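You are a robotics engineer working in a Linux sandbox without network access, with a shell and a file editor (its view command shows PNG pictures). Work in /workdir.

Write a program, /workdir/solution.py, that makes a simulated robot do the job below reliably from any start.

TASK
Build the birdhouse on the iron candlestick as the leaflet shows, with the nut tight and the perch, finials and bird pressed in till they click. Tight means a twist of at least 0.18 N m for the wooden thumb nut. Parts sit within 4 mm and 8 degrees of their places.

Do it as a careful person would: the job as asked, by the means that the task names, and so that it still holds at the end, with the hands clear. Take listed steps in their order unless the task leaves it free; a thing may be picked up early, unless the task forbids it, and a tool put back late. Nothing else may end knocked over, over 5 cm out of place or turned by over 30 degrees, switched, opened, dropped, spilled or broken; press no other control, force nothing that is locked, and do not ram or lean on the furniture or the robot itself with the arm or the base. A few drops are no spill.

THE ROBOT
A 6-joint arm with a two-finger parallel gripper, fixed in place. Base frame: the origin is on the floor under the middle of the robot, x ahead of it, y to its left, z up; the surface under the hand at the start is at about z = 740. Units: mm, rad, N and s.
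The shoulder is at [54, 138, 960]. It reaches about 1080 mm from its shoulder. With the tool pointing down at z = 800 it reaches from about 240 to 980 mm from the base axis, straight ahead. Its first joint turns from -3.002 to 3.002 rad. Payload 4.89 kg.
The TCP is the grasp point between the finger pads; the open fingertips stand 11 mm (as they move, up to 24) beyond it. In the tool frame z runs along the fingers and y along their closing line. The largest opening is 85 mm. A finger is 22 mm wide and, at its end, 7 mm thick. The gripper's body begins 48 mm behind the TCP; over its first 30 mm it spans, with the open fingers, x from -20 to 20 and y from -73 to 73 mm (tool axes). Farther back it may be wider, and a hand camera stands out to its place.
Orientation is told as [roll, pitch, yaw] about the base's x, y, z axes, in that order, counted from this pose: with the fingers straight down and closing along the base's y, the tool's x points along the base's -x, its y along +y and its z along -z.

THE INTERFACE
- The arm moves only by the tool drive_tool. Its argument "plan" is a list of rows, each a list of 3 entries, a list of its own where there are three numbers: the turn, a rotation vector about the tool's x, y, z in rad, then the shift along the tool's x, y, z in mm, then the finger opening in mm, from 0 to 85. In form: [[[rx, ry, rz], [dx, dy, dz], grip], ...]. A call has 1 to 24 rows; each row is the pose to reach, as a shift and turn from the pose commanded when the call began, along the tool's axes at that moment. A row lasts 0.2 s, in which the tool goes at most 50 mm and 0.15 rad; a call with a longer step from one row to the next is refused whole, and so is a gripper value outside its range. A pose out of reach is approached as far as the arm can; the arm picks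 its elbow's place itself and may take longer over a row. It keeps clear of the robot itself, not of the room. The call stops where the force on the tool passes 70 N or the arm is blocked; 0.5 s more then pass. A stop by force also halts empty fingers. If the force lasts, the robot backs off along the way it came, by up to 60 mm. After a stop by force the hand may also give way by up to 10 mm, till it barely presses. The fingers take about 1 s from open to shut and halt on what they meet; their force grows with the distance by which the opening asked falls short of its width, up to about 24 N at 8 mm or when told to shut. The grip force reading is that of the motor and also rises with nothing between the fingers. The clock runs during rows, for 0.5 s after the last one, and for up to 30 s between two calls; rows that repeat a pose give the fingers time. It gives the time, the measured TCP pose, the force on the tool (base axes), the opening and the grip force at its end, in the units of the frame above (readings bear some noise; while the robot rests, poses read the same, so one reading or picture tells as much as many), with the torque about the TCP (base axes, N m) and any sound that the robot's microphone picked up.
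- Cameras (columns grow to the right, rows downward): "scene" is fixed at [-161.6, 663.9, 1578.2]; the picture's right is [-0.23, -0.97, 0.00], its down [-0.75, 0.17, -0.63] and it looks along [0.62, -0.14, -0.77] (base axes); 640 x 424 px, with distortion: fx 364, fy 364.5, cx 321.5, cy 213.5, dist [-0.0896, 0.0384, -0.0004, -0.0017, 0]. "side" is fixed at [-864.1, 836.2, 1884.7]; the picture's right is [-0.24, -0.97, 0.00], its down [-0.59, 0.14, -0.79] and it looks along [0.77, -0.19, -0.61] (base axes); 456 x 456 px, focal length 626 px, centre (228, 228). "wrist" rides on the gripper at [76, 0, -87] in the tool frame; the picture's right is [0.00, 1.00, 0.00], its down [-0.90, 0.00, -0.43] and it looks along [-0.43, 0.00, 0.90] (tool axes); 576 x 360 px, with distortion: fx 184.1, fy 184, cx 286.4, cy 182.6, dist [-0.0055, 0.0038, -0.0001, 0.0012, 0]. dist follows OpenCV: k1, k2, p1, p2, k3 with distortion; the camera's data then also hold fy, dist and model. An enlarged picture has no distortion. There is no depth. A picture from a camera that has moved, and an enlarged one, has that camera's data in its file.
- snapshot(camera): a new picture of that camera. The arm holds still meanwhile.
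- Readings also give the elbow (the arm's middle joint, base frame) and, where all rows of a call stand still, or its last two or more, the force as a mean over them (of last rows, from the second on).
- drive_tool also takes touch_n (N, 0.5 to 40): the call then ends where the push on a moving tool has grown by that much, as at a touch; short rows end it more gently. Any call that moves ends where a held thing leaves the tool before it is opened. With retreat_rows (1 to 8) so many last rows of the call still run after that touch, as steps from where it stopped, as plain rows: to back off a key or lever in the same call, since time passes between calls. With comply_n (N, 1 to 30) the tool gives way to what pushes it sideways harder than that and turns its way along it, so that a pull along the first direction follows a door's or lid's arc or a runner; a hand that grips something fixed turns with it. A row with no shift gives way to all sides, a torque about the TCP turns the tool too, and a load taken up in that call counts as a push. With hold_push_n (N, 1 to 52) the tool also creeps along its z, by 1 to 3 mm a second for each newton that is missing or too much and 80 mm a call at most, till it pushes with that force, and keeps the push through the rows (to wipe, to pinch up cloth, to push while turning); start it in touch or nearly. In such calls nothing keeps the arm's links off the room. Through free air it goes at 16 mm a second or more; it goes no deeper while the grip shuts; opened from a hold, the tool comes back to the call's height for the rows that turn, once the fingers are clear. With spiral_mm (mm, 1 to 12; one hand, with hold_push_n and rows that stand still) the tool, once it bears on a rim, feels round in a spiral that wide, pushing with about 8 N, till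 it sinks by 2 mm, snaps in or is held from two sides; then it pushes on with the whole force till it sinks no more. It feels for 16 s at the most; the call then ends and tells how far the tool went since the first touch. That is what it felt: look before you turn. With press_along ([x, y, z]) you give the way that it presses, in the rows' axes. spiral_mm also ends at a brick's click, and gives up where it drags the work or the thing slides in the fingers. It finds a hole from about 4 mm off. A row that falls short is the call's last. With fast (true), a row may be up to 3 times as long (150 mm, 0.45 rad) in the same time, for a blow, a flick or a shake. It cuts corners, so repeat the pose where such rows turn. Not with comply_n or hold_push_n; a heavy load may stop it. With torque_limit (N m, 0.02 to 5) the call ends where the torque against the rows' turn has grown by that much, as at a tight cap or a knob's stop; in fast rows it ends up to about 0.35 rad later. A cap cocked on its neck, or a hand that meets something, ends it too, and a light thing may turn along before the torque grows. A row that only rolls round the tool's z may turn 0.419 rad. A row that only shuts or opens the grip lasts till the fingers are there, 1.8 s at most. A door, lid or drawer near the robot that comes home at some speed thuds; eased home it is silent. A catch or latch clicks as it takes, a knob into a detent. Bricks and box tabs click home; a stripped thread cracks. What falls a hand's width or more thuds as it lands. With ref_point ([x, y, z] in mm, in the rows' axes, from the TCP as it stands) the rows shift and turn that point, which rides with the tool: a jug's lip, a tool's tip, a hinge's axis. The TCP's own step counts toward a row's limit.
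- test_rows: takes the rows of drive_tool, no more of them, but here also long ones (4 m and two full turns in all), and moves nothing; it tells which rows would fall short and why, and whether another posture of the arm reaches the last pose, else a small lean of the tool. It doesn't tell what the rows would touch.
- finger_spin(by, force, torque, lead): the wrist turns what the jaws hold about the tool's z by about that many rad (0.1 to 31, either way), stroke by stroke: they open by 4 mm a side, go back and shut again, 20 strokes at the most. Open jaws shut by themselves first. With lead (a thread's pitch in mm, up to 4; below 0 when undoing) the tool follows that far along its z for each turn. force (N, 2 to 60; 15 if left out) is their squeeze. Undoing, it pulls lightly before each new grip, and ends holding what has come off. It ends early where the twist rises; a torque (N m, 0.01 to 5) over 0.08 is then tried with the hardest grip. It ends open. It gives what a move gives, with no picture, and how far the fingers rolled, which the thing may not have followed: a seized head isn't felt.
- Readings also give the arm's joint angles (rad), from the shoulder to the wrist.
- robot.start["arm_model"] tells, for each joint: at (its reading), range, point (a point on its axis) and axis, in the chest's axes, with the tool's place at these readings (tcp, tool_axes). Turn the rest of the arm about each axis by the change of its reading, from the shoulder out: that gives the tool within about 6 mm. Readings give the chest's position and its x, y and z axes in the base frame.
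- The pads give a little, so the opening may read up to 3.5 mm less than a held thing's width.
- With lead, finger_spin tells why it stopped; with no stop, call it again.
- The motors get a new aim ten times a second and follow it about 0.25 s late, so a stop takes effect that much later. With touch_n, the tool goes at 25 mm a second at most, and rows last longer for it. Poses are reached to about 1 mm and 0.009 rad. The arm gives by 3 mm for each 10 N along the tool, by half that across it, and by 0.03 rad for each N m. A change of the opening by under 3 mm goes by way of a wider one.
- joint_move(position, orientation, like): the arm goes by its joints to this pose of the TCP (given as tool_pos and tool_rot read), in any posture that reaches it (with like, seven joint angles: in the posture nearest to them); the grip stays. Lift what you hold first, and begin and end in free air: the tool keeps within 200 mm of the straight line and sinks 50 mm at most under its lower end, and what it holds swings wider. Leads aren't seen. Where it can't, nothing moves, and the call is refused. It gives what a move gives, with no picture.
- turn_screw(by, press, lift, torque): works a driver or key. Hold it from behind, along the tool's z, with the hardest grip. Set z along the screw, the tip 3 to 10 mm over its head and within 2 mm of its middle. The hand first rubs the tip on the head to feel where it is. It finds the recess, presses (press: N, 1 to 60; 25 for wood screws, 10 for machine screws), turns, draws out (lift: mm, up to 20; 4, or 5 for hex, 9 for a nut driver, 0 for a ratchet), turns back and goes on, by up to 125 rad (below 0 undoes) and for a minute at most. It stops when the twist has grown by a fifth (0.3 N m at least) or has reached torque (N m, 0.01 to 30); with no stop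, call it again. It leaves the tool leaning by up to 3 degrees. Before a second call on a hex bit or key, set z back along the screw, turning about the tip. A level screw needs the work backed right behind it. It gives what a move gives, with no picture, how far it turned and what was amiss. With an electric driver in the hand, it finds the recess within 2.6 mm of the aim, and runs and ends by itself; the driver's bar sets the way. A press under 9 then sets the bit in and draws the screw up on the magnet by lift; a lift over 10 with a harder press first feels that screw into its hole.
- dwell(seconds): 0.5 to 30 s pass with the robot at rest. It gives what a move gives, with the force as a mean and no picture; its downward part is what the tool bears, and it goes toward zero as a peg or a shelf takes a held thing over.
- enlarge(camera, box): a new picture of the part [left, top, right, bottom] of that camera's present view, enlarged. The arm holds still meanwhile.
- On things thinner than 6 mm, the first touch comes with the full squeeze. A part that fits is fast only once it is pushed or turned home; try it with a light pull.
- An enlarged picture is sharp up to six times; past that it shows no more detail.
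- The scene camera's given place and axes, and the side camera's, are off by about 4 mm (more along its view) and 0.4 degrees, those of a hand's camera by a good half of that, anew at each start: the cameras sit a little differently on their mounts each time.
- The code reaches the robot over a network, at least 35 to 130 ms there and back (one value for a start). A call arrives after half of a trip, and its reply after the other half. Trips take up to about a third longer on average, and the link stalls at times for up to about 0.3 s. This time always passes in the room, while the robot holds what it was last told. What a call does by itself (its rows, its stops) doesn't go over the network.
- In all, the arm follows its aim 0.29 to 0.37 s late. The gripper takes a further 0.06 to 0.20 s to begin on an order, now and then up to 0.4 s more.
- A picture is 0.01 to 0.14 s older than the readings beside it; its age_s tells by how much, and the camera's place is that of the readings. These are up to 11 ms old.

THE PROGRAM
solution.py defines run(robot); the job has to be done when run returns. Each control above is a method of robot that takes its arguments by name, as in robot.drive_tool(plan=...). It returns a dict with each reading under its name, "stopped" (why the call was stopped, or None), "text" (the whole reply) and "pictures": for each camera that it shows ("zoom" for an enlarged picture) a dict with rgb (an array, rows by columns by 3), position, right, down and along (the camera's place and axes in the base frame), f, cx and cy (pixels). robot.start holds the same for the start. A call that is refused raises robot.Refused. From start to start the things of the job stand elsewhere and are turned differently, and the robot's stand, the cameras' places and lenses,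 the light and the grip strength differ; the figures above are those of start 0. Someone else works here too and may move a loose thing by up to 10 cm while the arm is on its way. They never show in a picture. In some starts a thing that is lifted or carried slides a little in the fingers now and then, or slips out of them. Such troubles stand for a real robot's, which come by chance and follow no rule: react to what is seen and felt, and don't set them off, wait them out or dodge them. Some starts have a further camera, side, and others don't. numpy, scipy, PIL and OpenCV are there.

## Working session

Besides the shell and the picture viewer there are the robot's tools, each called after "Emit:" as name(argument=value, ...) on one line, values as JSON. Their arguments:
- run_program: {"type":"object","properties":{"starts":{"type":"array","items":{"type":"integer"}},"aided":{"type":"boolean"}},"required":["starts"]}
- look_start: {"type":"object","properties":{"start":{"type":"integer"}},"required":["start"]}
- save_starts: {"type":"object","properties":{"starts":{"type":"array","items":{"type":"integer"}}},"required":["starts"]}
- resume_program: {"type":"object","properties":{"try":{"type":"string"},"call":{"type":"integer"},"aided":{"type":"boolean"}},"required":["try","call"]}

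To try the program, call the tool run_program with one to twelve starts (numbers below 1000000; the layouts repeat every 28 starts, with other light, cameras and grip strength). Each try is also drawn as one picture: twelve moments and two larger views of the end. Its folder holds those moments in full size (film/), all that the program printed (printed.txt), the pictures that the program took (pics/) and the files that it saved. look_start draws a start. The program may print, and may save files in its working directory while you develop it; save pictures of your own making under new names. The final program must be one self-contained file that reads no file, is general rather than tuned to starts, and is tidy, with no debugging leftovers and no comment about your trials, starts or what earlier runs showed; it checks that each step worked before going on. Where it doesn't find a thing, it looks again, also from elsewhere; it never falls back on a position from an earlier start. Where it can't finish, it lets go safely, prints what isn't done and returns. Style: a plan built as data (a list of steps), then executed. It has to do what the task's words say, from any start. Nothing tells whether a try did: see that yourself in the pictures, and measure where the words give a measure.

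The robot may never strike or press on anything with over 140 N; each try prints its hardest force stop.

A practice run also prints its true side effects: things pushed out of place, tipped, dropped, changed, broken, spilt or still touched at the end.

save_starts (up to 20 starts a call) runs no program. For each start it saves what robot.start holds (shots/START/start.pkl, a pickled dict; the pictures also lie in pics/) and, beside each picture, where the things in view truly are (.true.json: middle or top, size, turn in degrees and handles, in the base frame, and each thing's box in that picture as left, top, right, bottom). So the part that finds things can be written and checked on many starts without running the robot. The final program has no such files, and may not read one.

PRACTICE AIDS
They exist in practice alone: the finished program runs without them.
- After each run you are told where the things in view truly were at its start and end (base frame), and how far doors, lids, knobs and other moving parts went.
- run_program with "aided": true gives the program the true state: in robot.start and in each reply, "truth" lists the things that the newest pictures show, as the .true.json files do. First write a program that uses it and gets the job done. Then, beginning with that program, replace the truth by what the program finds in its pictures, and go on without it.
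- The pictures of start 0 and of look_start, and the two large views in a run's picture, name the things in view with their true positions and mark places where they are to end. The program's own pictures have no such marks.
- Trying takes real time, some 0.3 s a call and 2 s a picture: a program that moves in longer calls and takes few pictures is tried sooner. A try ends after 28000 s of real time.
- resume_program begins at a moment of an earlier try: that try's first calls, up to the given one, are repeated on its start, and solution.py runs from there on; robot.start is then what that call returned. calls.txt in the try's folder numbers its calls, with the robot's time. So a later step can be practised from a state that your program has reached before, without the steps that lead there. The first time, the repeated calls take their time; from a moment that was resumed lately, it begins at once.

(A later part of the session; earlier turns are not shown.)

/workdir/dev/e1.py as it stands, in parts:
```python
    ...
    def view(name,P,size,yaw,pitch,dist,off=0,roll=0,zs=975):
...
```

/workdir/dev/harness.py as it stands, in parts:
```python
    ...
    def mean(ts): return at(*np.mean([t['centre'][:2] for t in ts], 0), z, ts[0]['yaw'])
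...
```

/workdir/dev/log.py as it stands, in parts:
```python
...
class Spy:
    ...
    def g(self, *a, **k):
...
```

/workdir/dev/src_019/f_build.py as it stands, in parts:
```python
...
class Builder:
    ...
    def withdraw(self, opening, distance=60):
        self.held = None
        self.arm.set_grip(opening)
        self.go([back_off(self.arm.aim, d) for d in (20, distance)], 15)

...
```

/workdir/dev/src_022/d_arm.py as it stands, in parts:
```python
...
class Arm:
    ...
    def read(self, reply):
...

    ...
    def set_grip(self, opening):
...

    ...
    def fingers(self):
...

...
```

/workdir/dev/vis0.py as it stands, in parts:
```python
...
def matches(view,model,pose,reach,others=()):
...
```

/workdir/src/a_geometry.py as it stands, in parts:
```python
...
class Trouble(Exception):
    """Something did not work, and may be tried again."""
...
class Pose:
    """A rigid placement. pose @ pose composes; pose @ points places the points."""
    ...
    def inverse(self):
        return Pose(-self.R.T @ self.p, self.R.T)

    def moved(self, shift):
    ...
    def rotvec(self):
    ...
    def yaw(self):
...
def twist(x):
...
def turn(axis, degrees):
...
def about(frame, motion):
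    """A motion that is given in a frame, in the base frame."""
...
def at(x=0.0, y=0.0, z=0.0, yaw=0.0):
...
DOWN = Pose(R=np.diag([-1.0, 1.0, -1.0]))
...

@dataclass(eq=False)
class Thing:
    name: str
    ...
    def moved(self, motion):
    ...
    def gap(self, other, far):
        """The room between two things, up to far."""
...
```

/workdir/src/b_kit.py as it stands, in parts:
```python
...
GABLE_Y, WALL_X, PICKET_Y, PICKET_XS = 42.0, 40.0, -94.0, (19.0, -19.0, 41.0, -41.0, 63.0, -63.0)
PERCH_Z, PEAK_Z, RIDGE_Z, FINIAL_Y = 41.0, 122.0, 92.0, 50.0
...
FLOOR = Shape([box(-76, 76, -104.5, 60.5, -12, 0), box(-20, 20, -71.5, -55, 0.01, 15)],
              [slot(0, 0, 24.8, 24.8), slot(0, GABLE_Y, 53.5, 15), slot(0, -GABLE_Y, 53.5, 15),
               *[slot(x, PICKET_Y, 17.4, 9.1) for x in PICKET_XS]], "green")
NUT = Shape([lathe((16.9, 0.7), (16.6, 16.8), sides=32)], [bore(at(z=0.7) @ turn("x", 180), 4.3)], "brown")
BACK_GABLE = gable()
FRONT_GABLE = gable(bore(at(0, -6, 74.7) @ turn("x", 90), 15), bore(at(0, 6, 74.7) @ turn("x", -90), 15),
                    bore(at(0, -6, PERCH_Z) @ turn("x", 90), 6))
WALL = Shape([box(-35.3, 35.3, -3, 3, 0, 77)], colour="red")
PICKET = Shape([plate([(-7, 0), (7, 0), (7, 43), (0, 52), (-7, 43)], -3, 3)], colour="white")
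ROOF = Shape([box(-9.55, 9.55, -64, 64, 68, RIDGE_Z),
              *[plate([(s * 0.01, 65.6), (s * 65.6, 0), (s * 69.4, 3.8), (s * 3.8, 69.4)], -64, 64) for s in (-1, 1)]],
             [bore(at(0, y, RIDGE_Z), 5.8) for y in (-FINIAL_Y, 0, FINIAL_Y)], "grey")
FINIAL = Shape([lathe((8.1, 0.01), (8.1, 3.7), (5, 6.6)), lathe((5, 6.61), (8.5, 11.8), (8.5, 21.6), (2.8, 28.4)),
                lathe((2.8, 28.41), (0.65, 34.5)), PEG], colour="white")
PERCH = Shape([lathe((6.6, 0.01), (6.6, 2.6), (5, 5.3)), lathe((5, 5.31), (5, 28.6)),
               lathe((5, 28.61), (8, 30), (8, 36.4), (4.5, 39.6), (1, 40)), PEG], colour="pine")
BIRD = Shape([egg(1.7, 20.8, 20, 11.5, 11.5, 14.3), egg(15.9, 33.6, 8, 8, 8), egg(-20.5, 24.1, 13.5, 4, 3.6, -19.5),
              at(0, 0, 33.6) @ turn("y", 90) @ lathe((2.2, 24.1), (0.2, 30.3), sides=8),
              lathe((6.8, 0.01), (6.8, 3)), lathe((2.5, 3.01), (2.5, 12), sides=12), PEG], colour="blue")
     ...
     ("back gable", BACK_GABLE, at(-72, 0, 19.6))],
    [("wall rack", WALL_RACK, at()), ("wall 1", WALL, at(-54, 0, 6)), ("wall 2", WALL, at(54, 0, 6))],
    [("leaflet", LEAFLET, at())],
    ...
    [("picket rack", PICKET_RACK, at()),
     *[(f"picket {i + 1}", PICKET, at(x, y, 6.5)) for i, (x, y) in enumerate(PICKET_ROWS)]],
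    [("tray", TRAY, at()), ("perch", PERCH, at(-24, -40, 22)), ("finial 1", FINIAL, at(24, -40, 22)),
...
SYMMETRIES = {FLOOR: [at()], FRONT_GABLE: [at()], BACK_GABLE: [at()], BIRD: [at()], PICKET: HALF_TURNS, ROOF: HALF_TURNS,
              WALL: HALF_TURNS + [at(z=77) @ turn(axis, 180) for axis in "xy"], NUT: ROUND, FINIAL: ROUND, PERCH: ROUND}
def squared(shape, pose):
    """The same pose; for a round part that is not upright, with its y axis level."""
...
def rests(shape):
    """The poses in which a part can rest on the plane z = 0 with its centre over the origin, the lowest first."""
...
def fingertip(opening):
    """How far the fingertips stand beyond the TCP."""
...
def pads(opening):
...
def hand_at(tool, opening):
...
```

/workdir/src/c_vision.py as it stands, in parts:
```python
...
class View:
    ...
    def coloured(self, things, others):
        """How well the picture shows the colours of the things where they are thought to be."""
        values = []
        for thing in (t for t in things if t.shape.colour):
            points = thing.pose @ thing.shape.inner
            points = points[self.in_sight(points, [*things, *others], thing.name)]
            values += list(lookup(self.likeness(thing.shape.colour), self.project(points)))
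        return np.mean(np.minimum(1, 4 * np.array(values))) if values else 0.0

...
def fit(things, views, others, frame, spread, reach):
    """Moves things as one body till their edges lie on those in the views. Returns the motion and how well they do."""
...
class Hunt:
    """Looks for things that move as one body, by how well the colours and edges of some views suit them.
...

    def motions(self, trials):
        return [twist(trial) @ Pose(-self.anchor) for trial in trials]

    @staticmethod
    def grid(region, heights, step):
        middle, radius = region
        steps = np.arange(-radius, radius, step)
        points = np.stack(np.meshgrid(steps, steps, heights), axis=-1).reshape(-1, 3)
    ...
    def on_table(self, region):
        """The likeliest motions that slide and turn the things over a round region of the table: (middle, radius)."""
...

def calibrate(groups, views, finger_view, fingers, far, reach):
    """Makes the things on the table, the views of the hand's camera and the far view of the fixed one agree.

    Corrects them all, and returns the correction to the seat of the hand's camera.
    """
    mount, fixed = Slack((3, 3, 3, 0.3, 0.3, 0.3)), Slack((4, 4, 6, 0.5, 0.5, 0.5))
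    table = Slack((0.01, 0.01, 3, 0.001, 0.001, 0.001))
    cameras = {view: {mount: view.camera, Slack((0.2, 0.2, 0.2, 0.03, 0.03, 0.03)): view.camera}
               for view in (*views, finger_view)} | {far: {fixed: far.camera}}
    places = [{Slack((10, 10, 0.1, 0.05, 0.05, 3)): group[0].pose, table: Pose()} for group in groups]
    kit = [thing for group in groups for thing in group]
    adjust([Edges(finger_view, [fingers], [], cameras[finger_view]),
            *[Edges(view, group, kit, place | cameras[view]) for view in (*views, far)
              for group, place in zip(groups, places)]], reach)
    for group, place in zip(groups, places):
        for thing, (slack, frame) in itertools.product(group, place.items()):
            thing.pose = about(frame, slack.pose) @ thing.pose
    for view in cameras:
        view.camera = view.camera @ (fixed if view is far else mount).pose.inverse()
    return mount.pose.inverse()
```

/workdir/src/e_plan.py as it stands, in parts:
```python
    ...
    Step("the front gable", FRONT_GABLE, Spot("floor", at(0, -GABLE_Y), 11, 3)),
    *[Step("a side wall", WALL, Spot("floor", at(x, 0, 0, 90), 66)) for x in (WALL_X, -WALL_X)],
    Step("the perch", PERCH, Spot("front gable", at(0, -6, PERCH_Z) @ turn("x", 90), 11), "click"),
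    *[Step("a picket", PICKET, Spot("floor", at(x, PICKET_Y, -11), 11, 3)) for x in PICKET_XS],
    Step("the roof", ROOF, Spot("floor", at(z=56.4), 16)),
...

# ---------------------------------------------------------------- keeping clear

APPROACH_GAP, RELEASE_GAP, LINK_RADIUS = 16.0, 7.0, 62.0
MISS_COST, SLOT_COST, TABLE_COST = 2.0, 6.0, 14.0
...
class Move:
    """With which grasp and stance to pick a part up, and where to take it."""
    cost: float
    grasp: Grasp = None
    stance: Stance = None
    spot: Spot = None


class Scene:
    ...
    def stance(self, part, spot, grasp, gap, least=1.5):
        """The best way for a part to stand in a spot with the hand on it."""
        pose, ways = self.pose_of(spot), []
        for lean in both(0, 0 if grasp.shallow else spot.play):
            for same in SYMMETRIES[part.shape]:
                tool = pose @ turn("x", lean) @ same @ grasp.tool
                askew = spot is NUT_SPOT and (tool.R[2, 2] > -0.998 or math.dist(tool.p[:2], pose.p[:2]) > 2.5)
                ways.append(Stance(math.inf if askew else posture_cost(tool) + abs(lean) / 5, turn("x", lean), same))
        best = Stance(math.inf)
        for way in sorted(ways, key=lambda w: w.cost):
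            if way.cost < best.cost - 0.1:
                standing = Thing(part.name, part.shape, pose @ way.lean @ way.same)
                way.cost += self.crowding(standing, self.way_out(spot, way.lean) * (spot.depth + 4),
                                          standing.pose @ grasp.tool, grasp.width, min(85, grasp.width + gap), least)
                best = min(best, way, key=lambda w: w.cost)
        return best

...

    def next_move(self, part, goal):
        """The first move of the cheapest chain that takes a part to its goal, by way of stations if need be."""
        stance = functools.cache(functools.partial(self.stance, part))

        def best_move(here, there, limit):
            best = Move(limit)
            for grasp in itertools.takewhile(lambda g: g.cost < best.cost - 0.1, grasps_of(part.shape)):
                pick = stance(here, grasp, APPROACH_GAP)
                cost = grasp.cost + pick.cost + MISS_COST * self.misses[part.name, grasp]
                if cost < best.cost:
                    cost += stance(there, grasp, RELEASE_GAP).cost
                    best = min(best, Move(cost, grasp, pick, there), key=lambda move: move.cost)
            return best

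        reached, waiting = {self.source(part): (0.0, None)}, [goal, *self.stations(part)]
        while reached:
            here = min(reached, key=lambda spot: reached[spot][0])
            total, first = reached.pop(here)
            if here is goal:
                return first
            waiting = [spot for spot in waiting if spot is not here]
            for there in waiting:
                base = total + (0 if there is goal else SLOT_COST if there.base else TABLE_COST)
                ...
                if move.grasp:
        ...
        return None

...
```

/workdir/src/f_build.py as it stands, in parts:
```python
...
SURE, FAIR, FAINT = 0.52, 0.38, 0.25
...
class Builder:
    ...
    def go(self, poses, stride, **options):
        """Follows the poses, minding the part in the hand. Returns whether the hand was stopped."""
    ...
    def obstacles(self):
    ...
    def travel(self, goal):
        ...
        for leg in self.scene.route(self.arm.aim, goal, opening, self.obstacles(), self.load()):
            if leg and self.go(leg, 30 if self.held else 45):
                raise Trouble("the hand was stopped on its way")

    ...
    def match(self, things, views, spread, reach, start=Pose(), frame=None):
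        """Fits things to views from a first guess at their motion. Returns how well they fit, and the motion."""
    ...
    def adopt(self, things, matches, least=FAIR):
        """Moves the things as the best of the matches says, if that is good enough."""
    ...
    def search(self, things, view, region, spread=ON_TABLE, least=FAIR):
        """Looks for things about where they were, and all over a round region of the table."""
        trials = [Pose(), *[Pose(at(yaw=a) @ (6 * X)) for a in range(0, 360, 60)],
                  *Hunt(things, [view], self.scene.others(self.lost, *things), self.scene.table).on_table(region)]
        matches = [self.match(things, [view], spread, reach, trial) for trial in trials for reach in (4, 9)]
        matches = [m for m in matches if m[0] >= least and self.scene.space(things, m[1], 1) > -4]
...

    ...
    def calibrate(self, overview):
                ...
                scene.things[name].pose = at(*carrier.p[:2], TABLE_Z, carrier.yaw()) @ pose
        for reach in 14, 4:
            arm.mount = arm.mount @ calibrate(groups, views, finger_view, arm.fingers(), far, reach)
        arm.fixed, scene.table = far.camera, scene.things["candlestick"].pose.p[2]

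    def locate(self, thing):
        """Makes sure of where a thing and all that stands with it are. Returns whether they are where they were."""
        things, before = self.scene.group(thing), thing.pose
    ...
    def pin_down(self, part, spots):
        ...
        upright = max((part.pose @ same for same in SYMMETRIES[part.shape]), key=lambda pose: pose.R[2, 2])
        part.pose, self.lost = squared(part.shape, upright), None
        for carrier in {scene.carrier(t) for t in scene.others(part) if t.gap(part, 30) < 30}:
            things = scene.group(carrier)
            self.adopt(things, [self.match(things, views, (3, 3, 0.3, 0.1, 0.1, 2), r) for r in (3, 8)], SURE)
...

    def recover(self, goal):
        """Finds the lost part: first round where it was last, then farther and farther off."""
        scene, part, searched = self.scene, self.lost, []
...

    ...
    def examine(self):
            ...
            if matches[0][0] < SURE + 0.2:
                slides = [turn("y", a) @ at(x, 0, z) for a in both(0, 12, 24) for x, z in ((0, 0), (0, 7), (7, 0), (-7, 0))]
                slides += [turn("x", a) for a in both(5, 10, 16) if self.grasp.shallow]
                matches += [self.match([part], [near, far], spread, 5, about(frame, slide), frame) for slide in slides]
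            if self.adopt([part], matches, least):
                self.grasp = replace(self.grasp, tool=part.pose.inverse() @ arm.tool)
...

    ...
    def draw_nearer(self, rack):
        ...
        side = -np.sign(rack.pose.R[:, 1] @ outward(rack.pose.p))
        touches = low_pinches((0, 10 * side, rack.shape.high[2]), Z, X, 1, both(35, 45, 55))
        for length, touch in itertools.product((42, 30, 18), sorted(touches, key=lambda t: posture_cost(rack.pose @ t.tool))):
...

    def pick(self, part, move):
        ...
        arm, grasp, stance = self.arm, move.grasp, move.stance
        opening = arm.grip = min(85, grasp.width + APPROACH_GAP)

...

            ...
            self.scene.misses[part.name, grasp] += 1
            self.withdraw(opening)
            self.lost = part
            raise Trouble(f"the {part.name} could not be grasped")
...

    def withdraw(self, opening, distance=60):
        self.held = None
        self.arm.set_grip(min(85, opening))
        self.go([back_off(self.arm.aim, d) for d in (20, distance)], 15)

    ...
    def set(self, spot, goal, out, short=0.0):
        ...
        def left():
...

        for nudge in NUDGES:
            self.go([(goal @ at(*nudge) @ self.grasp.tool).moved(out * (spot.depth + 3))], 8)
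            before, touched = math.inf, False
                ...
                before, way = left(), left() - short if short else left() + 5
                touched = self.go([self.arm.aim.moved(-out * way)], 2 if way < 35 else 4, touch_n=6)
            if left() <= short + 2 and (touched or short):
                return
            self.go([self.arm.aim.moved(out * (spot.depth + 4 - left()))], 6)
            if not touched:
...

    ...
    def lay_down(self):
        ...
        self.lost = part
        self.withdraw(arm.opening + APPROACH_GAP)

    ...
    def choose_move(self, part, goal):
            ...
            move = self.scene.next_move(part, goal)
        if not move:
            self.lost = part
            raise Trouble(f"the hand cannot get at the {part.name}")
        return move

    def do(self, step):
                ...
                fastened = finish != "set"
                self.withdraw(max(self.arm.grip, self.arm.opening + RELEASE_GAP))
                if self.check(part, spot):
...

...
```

```bash
cd /workdir && cp -r src dev/src_023 && python3 - <<'E'
def sub(p, *pairs):
    s=open(p).read()
    for a,b in zip(pairs[::2],pairs[1::2]):
        assert s.count(a)==1,(p,a,s.count(a))
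        s=s.replace(a,b)
    open(p,'w').write(s)
open('dev/sub.py','w').write('''def sub(p, *pairs):
    s=open(p).read()
    for a,b in zip(pairs[::2],pairs[1::2]):
        assert s.count(a)==1,(p,a,s.count(a))
        s=s.replace(a,b)
    open(p,'w').write(s)
def between(p, a, b, new):
    s=open(p).read(); i=s.index(a); j=s.index(b,i); open(p,'w').write(s[:i]+new+s[j:])
''')
exec(open('dev/sub.py').read())
sub('src/a_geometry.py','        return Pose(-self.R.T @ self.p, self.R.T)','        back = np.linalg.inv(self.R)\n        return Pose(-back @ self.p, back)')
sub('src/b_kit.py','at(x, y, 6.5))','at(x, y, 7))','at(-54, 0, 6)), ("wall 2", WALL, at(54, 0, 6))','at(-54, 0, 5.6)), ("wall 2", WALL, at(54, 0, 5.6))')
sub('src/e_plan.py','at(x, 0, 0, 90), 66)','at(x, 0, 0, 90), 84)','at(x, PICKET_Y, -11), 11, 3)','at(x, PICKET_Y, -9), 9, 3)')
between('src/e_plan.py','@dataclass(eq=False)\nclass Grasp:','# ---------------------------------------------------------------- keeping clear','''APPROACH_GAP, RELEASE_GAP, SLOT_GAP = 16.0, 7.0, 6.0


@dataclass(eq=False)
class Grasp:
    """The tool's pose in a part's frame, the width held, and how much less it is liked than the best.

    A shallow grasp holds only the rim of a board; in a slotted one the fingers stand in slots of the part.
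    """
    tool: Pose
    width: float
    cost: float = 0.0
    shallow: bool = False
    slotted: bool = False

    def opening(self, gap):
        return min(85.0, self.width + (SLOT_GAP if self.slotted else gap))


def both(*angles):
    return sorted({s * a for a in angles for s in (-1, 1)})


def pinches(point, beyond, width, tilts=(0,), leans=(0,), yaw=0, cost=0.0):
    """Grasps whose fingertips pass a point of the part by some way, with the hand either way round.

    Untilted, the fingers point down and close along y, turned by the yaw. The hand tilts about the closing line
    and leans across it.
    """
    reach = fingertip(width) - beyond
    return [Grasp(at(*point, yaw) @ turn("y", tilt) @ turn("x", lean) @ at(z=reach, yaw=flip) @ DOWN,
                  width, cost + (tilt / 35) ** 2 + abs(lean) / 8)
            for tilt in tilts for lean in leans for flip in (0, 180)]


def edge_pinches(point, thickness, tilts, leans):
    """Grasps on the rim of a board with the hand leaning: so shallow that the board wedges without turning."""
    grasps = []
    for tilt, lean in itertools.product(tilts, leans):
        a = math.radians(abs(lean))
        depth = thickness * max(0.58, math.tan(a + 0.08))
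        middle = np.array(point) + turn("y", tilt) @ (-Z * depth / 2)
        grasps += pinches(middle, (depth * math.cos(a) - thickness * math.sin(a)) / 2,
                          thickness * math.cos(a) + depth * math.sin(a), [tilt], [lean], cost=3 + (lean / 20) ** 2)
    return [replace(grasp, shallow=True) for grasp in grasps]


def low_pinches(points, up, closing, width, tilts=both(0, 32, 45, 58), cost=3.0, **kind):
    """Grasps for a part that lies with one of its directions up: the pads reach down to a point and no farther."""
    grasps = []
    for (rank, point), grasp in itertools.product(enumerate(points), pinches((0, 0, 0), 0, width, tilts)):
        corners = grasp.tool @ np.concatenate(pads(width))
        lowest = corners[corners[:, 2] < corners[:, 2].min() + 0.3].mean(0)
        tool = Pose(point, np.c_[np.cross(closing, up), closing, up]) @ grasp.tool.moved(-lowest)
        grasps.append(Grasp(tool, width, cost + grasp.cost + rank / 2, **kind))
    return grasps


def grid(xs, ys, zs):
    return list(itertools.product(xs, ys, zs))


EAVES, SLOPE = (X - Z) / math.sqrt(2), (X + Z) / math.sqrt(2)
GABLE_GRASPS = [
    *pinches((0, 0, 107), 11, 12, both(0, 15, 30, 45)),
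    *[g for s in (-1, 1) for g in pinches((s * 18, 0, 84), 6, 12, (s * 15, s * 30, s * 45), cost=1)],
    *[g for s in (-1, 1) for g in pinches((s * 26, 0, 80), 4, 12, (s * 60, s * 68, s * 76), cost=1)],
    *edge_pinches((0, 0, PEAK_Z), 12, both(0, 20, 40), both(5, 10, 15, 20, 25, 30, 35)),
    *low_pinches(grid((-WALL_X, WALL_X), [6.8], (45, 20)), Y, X, 23),
    *low_pinches(grid([0], (4, 0), (-10, -13)), -Y, X, 50),
    *low_pinches(grid([0], (-4, 0), (-10, -13)), Y, X, 50),
    *low_pinches([(0, 0, 6)], -Z, Y, 12, both(0, 30, 60))]
GRASPS = {
    FLOOR: [*low_pinches([(0, 0, -8.5)], Z, Y, 71.4, both(0, 15, 30, 45), 0, slotted=True),
            *low_pinches([(0, 0, -3.5)], -Z, Y, 71.4, both(0, 45), slotted=True),
            *pinches((0, -63.2, 8), 5.5, 40, yaw=90, cost=3), *pinches((0, -63.2, 8), 5.5, 16.5, cost=4),
            *pinches((0, -63.2, 8), 2, 40, both(15, 30), yaw=90, cost=4)],
    NUT: [*pinches((0, 0, 9), 6, 34), *low_pinches([(0, 0, 3)], Z, Y, 34, both(20, 45, 55)),
          *low_pinches([(0, 0, 14)], -Z, Y, 34), *low_pinches([(-6, 0, 9)], X, Y, 34, [0])],
    BACK_GABLE: GABLE_GRASPS,
    FRONT_GABLE: GABLE_GRASPS,
    WALL: [*[g for x in (-15, 0, 15) for g in pinches((x, 0, 66), 10, 6, both(0, 12, 24, 36), cost=abs(x) / 20)],
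           *edge_pinches((0, 0, 77), 6, [0], both(5, 10, 15, 20, 25)),
           *pinches((24, 0, 66), 6, 6, (30, 45, 60, 75), cost=2),
           *low_pinches(grid([0], (-1.2, 0.3), (52, 38.5, 66)), Y, X, 70.6),
           *low_pinches(grid((0, 22), (-1.2, 0.3), [38.5]), Y, Z, 77, cost=5)],
    PERCH: [*pinches((0, 0, 33.2), 8, 16, (30, 38, 45)), *low_pinches(grid((-6, -3.5), [0], [31]), X, Y, 16),
            *low_pinches([(-3.5, 0, 17)], X, Y, 10, both(0, 15), cost=5)],
    PICKET: [*pinches((0, 0, 36), 8, 6), *pinches((0, 0, 35), 4, 6, both(15, 25, 35)),
             *pinches((0, 0, 34), 1.5, 6, both(45, 55)), *pinches((0, 0, 29), 0, 14, both(50, 60), yaw=90),
             *low_pinches(grid([0], (-1.2, 0.3), (32, 20, 8)), Y, X, 14),
             *low_pinches(grid((-4.5, 0), [0], (32, 14)), X, Y, 6)],
    ROOF: [*pinches((0, 0, 83), 9, 19, both(0, 15, 30), yaw=90),
           *[g for y in (-35, 35) for g in pinches((0, y, 83), 3, 19, both(45, 58), yaw=90, cost=2)],
           *low_pinches(grid([50], (0, -40, 40), [19.4]), EAVES, SLOPE, 5.4, both(0, 45))],
    FINIAL: [*pinches((0, 0, 17), 9, 17, both(0, 12, 24, 36)), *low_pinches(grid((-6.5, -4), [0], [16]), X, Y, 17)],
    BIRD: [*pinches((1.7, 0, 20.8), 9, 23, both(0, 15, 30), both(0, 8, 16)),
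           *low_pinches(grid([-1.5], (-7, -4), [30]), Y, X, 63), *low_pinches(grid([-1.5], (7, 4), [30]), -Y, X, 63),
           *low_pinches([(0, -3, -4)], Y, X, 13.6, [0], 6), *low_pinches([(0, 3, -4)], -Y, X, 13.6, [0], 6)],
}


@functools.cache
def grasps_of(shape):
    """The grasps of a part at which the hand touches it with the pads alone, the best first."""
    part = Thing("part", shape, Pose())
    return sorted((g for g in GRASPS[shape] if g.slotted or hand_at(g.tool, g.opening(4)).gap(part, 1) > 0.5),
                  key=lambda g: g.cost)


''')
sub('src/e_plan.py','APPROACH_GAP, RELEASE_GAP, LINK_RADIUS = 16.0, 7.0, 62.0','LINK_RADIUS = 62.0',
'''    """With which grasp and stance to pick a part up, and where to take it."""
    cost: float
    grasp: Grasp = None
''','''    """With which grasp, opening and stance to pick a part up, and where to take it."""
    cost: float
    grasp: Grasp = None
    opening: float = 0.0
''',
'grasp.width, min(85, grasp.width + gap), least)','grasp.width, grasp.opening(gap), least)',
'def next_move(self, part, goal):','def next_move(self, part, goal, gap=APPROACH_GAP, least=1.5):',
'pick = stance(here, grasp, APPROACH_GAP)','pick = stance(here, grasp, gap, least)',
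'''                    cost += stance(there, grasp, RELEASE_GAP).cost
                    best = min(best, Move(cost, grasp, pick, there), key=lambda move: move.cost)''',
'''                    cost += stance(there, grasp, RELEASE_GAP, least).cost
                    best = min(best, Move(cost, grasp, grasp.opening(gap), pick, there), key=lambda move: move.cost)''')
sub('src/c_vision.py',
'''        return np.mean(np.minimum(1, 4 * np.array(values))) if values else 0.0''',
'''        return np.mean(np.minimum(1, 4 * np.array(values))) if values else 0.8''',
'''    def motions(self, trials):
        return [twist(trial) @ Pose(-self.anchor) for trial in trials]
''','''    def motions(self, trials):
        return [twist(trial) @ Pose(-self.anchor) for trial in trials]

    def among(self, motions):
        """The likeliest of some motions."""
        return self.motions(self.best(np.array([np.r_[m @ self.anchor, m.rotvec()] for m in motions]), 16, 0.6))
''',
'def calibrate(groups, views, finger_view, fingers, far, reach):','def calibrate(groups, views, finger_view, fingers, far_views, reach):',
'the views of the hand\'s camera and the far view of the fixed one agree','the views of the hand\'s camera and the far views of the fixed one agree',
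'| {far: {fixed: far.camera}}','| {view: {fixed: view.camera} for view in far_views}',
'for view in (*views, far)\n','for view in (*views, *far_views)\n',
'(fixed if view is far else mount)','(fixed if view in far_views else mount)',
'    return mount.pose.inverse()\n','''    return mount.pose.inverse()


def take_aim(view, things):
    """Corrects the pose of a view's camera roughly, by things whose places are known. Returns how well they fit."""
    fits = []
    for angles in itertools.product((0, -0.6, 0.6, -1.2, 1.2), repeat=2):
        start = about(view.camera, turn("xy", angles))
        motion, quality = fit([t.moved(start) for t in things], [view], [], view.camera, (4, 4, 6, 0.5, 0.5, 0.5), 8)
        fits.append((quality, motion @ start))
    quality, motion = max(fits, key=lambda f: f[0])
    view.camera = motion.inverse() @ view.camera
    return quality
''')
sub('src/f_build.py',
'''        for reach in 14, 4:
            arm.mount = arm.mount @ calibrate(groups, views, finger_view, arm.fingers(), far, reach)
''','''        for reach in 14, 4:
            arm.mount = arm.mount @ calibrate(groups, views, finger_view, arm.fingers(), [], reach)
        if take_aim(far, [thing for group in groups for thing in group]) < FAINT:
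            raise Trouble("the fixed camera does not show the kit as the hand's camera does")
        arm.mount = arm.mount @ calibrate(groups, views, finger_view, arm.fingers(), [far], 4)
''',
'''            if leg and self.go(leg, 30 if self.held else 45):
''','''            if leg and (self.go(leg, 30 if self.held else 45) or np.linalg.norm(self.arm.force) > 6):
''',
'''        trials = [Pose(), *[Pose(at(yaw=a) @ (6 * X)) for a in range(0, 360, 60)],
                  *Hunt(things, [view], self.scene.others(self.lost, *things), self.scene.table).on_table(region)]
''','''        trials = [Pose(), *[Pose(at(yaw=a) @ (6 * X)) for a in range(0, 360, 60)]]
        if any(thing.shape.colour for thing in things):
            trials += Hunt(things, [view], self.scene.others(self.lost, *things), self.scene.table).on_table(region)
''',
'''                slides = [turn("y", a) @ at(x, 0, z) for a in both(0, 12, 24) for x, z in ((0, 0), (0, 7), (7, 0), (-7, 0))]
                slides += [turn("x", a) for a in both(5, 10, 16) if self.grasp.shallow]
                matches += [self.match([part], [near, far], spread, 5, about(frame, slide), frame) for slide in slides]
''','''                slides = [about(frame, at(x, 0, z) @ turn("y", angle))
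                          for x, z, angle in grid(range(-12, 13, 3), range(-9, 22, 3), range(-90, 91, 2))]
                slides = Hunt([part], [near, far], self.obstacles(), self.scene.table).among(slides)
                slides += [about(frame, turn("x", angle)) for angle in both(5, 10, 16) if self.grasp.shallow]
                others = [self.match([part], [near, far], spread, 4, slide, frame) for slide in slides]
                matches += [m for m in others if m[0] > matches[0][0] + 0.05]
''',
'opening = arm.grip = min(85, grasp.width + APPROACH_GAP)','arm.grip = move.opening',
'            self.withdraw(opening)\n','            self.withdraw(move.opening)\n',
'''(spot.depth + 3))], 8)''','''(spot.depth + 6))], 8)''',
'2 if way < 35 else 4, touch_n=6)','1.2 if way < 35 else 2, touch_n=5)',
'if left() <= short + 2 and','if left() <= short + 3 and',
'out * (spot.depth + 4 - left())','out * (spot.depth + 6 - left())',
'self.withdraw(arm.opening + APPROACH_GAP)','self.withdraw(self.grasp.opening(APPROACH_GAP))',
'self.withdraw(max(self.arm.grip, self.arm.opening + RELEASE_GAP))','self.withdraw(max(self.arm.grip, self.grasp.opening(RELEASE_GAP)))',
'self.arm.set_grip(min(85, opening))','self.arm.set_grip(opening)',
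'low_pinches((0, 10 * side, rack.shape.high[2]), Z, X','low_pinches([(0, 10 * side, rack.shape.high[2])], Z, X',
'''        if not move:
            self.lost = part
''','''        move = move or self.scene.next_move(part, goal, RELEASE_GAP, 0.5)
        if not move:
            self.lost = part
''',
'''        part.pose, self.lost = squared(part.shape, upright), None
''','''        part.pose, self.lost = squared(part.shape, upright), None
        self.settle(part, views)
''',
'''    def recover(self, goal):
''','''    def settle(self, part, views):
        """Where a part all but rests on the table or on a holder, takes it that it does."""
        scene, centre = self.scene, part.pose @ part.shape.centre
        tops = [t.corners()[:, 2].max() for t in scene.others(part) if not t.shape.colour and t.gap(part, 3) < 3]
        levels = []
        for top, rest, same in itertools.product((scene.table, *tops), rests(part.shape), SYMMETRIES[part.shape]):
            tilt = Rotation.align_vectors([Z], [part.pose.R @ (rest @ same).R[2]])[0]
            drop = top + (rest @ part.shape.centre)[2] - centre[2]
            if abs(drop) < 3 and tilt.magnitude() < 0.1:
                levels.append(about(Pose(centre), Pose(Z * drop, tilt.as_matrix())))
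        free = self.match([part], views, (1, 1, 1, 1, 1, 1), 2, frame=Pose(centre))[0]
        spread = (2, 2, 0.01, 0.01, 0.01, 3)
        self.adopt([part], [self.match([part], views, spread, 3, level, Pose(centre)) for level in levels], 0.8 * free)

    def recover(self, goal):
''')
E
cat dev/p1.py; ./mk.sh
```

```text
exec(open('/workdir/dev/off.py').read())
def desc(m):
    g=m.grasp; z=g.tool.R[:,2]; y=g.tool.R[:,1]
    return '%.1f off%.0f lean%.0f w%.0f play%.0f'%(m.cost,math.degrees(math.acos(-z[2])),math.degrees(math.asin(y[2])),g.width,m.stance.lean.angle())
def fresh(s):
    S=Scene(740.4); S.things=seeds(s); Builder.face_robot(None,S.things['candlestick'])
    S.area = np.array([t.middle()[:2] for t in S.things.values() if t.name not in HOMES and t.name != 'leaflet']); return S
def chain(S, t, st, out, always=False):
    for k in range(6):
        try: m=S.next_move(t,st.spot)
        except Trouble: out.append(t.name+' NONE'); break
        if always or m.cost>3 or m.spot is not st.spot: out.append(f'{t.name}{"" if m.spot is st.spot else " via "+(m.spot.base or str(m.spot.pose.R[2].round(1)))}: '+desc(m))
        t.pose=S.pose_of(m.spot); S.spots[t.name]=m.spot
        if m.spot is st.spot: break
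    t.pose=S.pose_of(st.spot); S.spots[t.name]=st.spot
if __name__ == '__main__':
  for name, sh in SHAPES.items():
    if sh in GRASPS and name[-1] not in '23456': print(name, len(GRASPS[sh]), len(grasps_of(sh)), [tuple(r.R[2].round(1).tolist()) for r in rests(sh)])
  for s in map(int,sys.argv[1:]):
    S=fresh(s); done=set(); out=[]; t0=_time.time()
    for st in PLAN:
        t=min([t for t in S.things.values() if t.shape is st.shape and t.name not in done],key=lambda t:polar(t.pose.p)[0])
        chain(S, t, st, out); done.add(t.name)
    print(s,'t%.0f'%(_time.time()-t0),' | '.join(out),flush=True)
```

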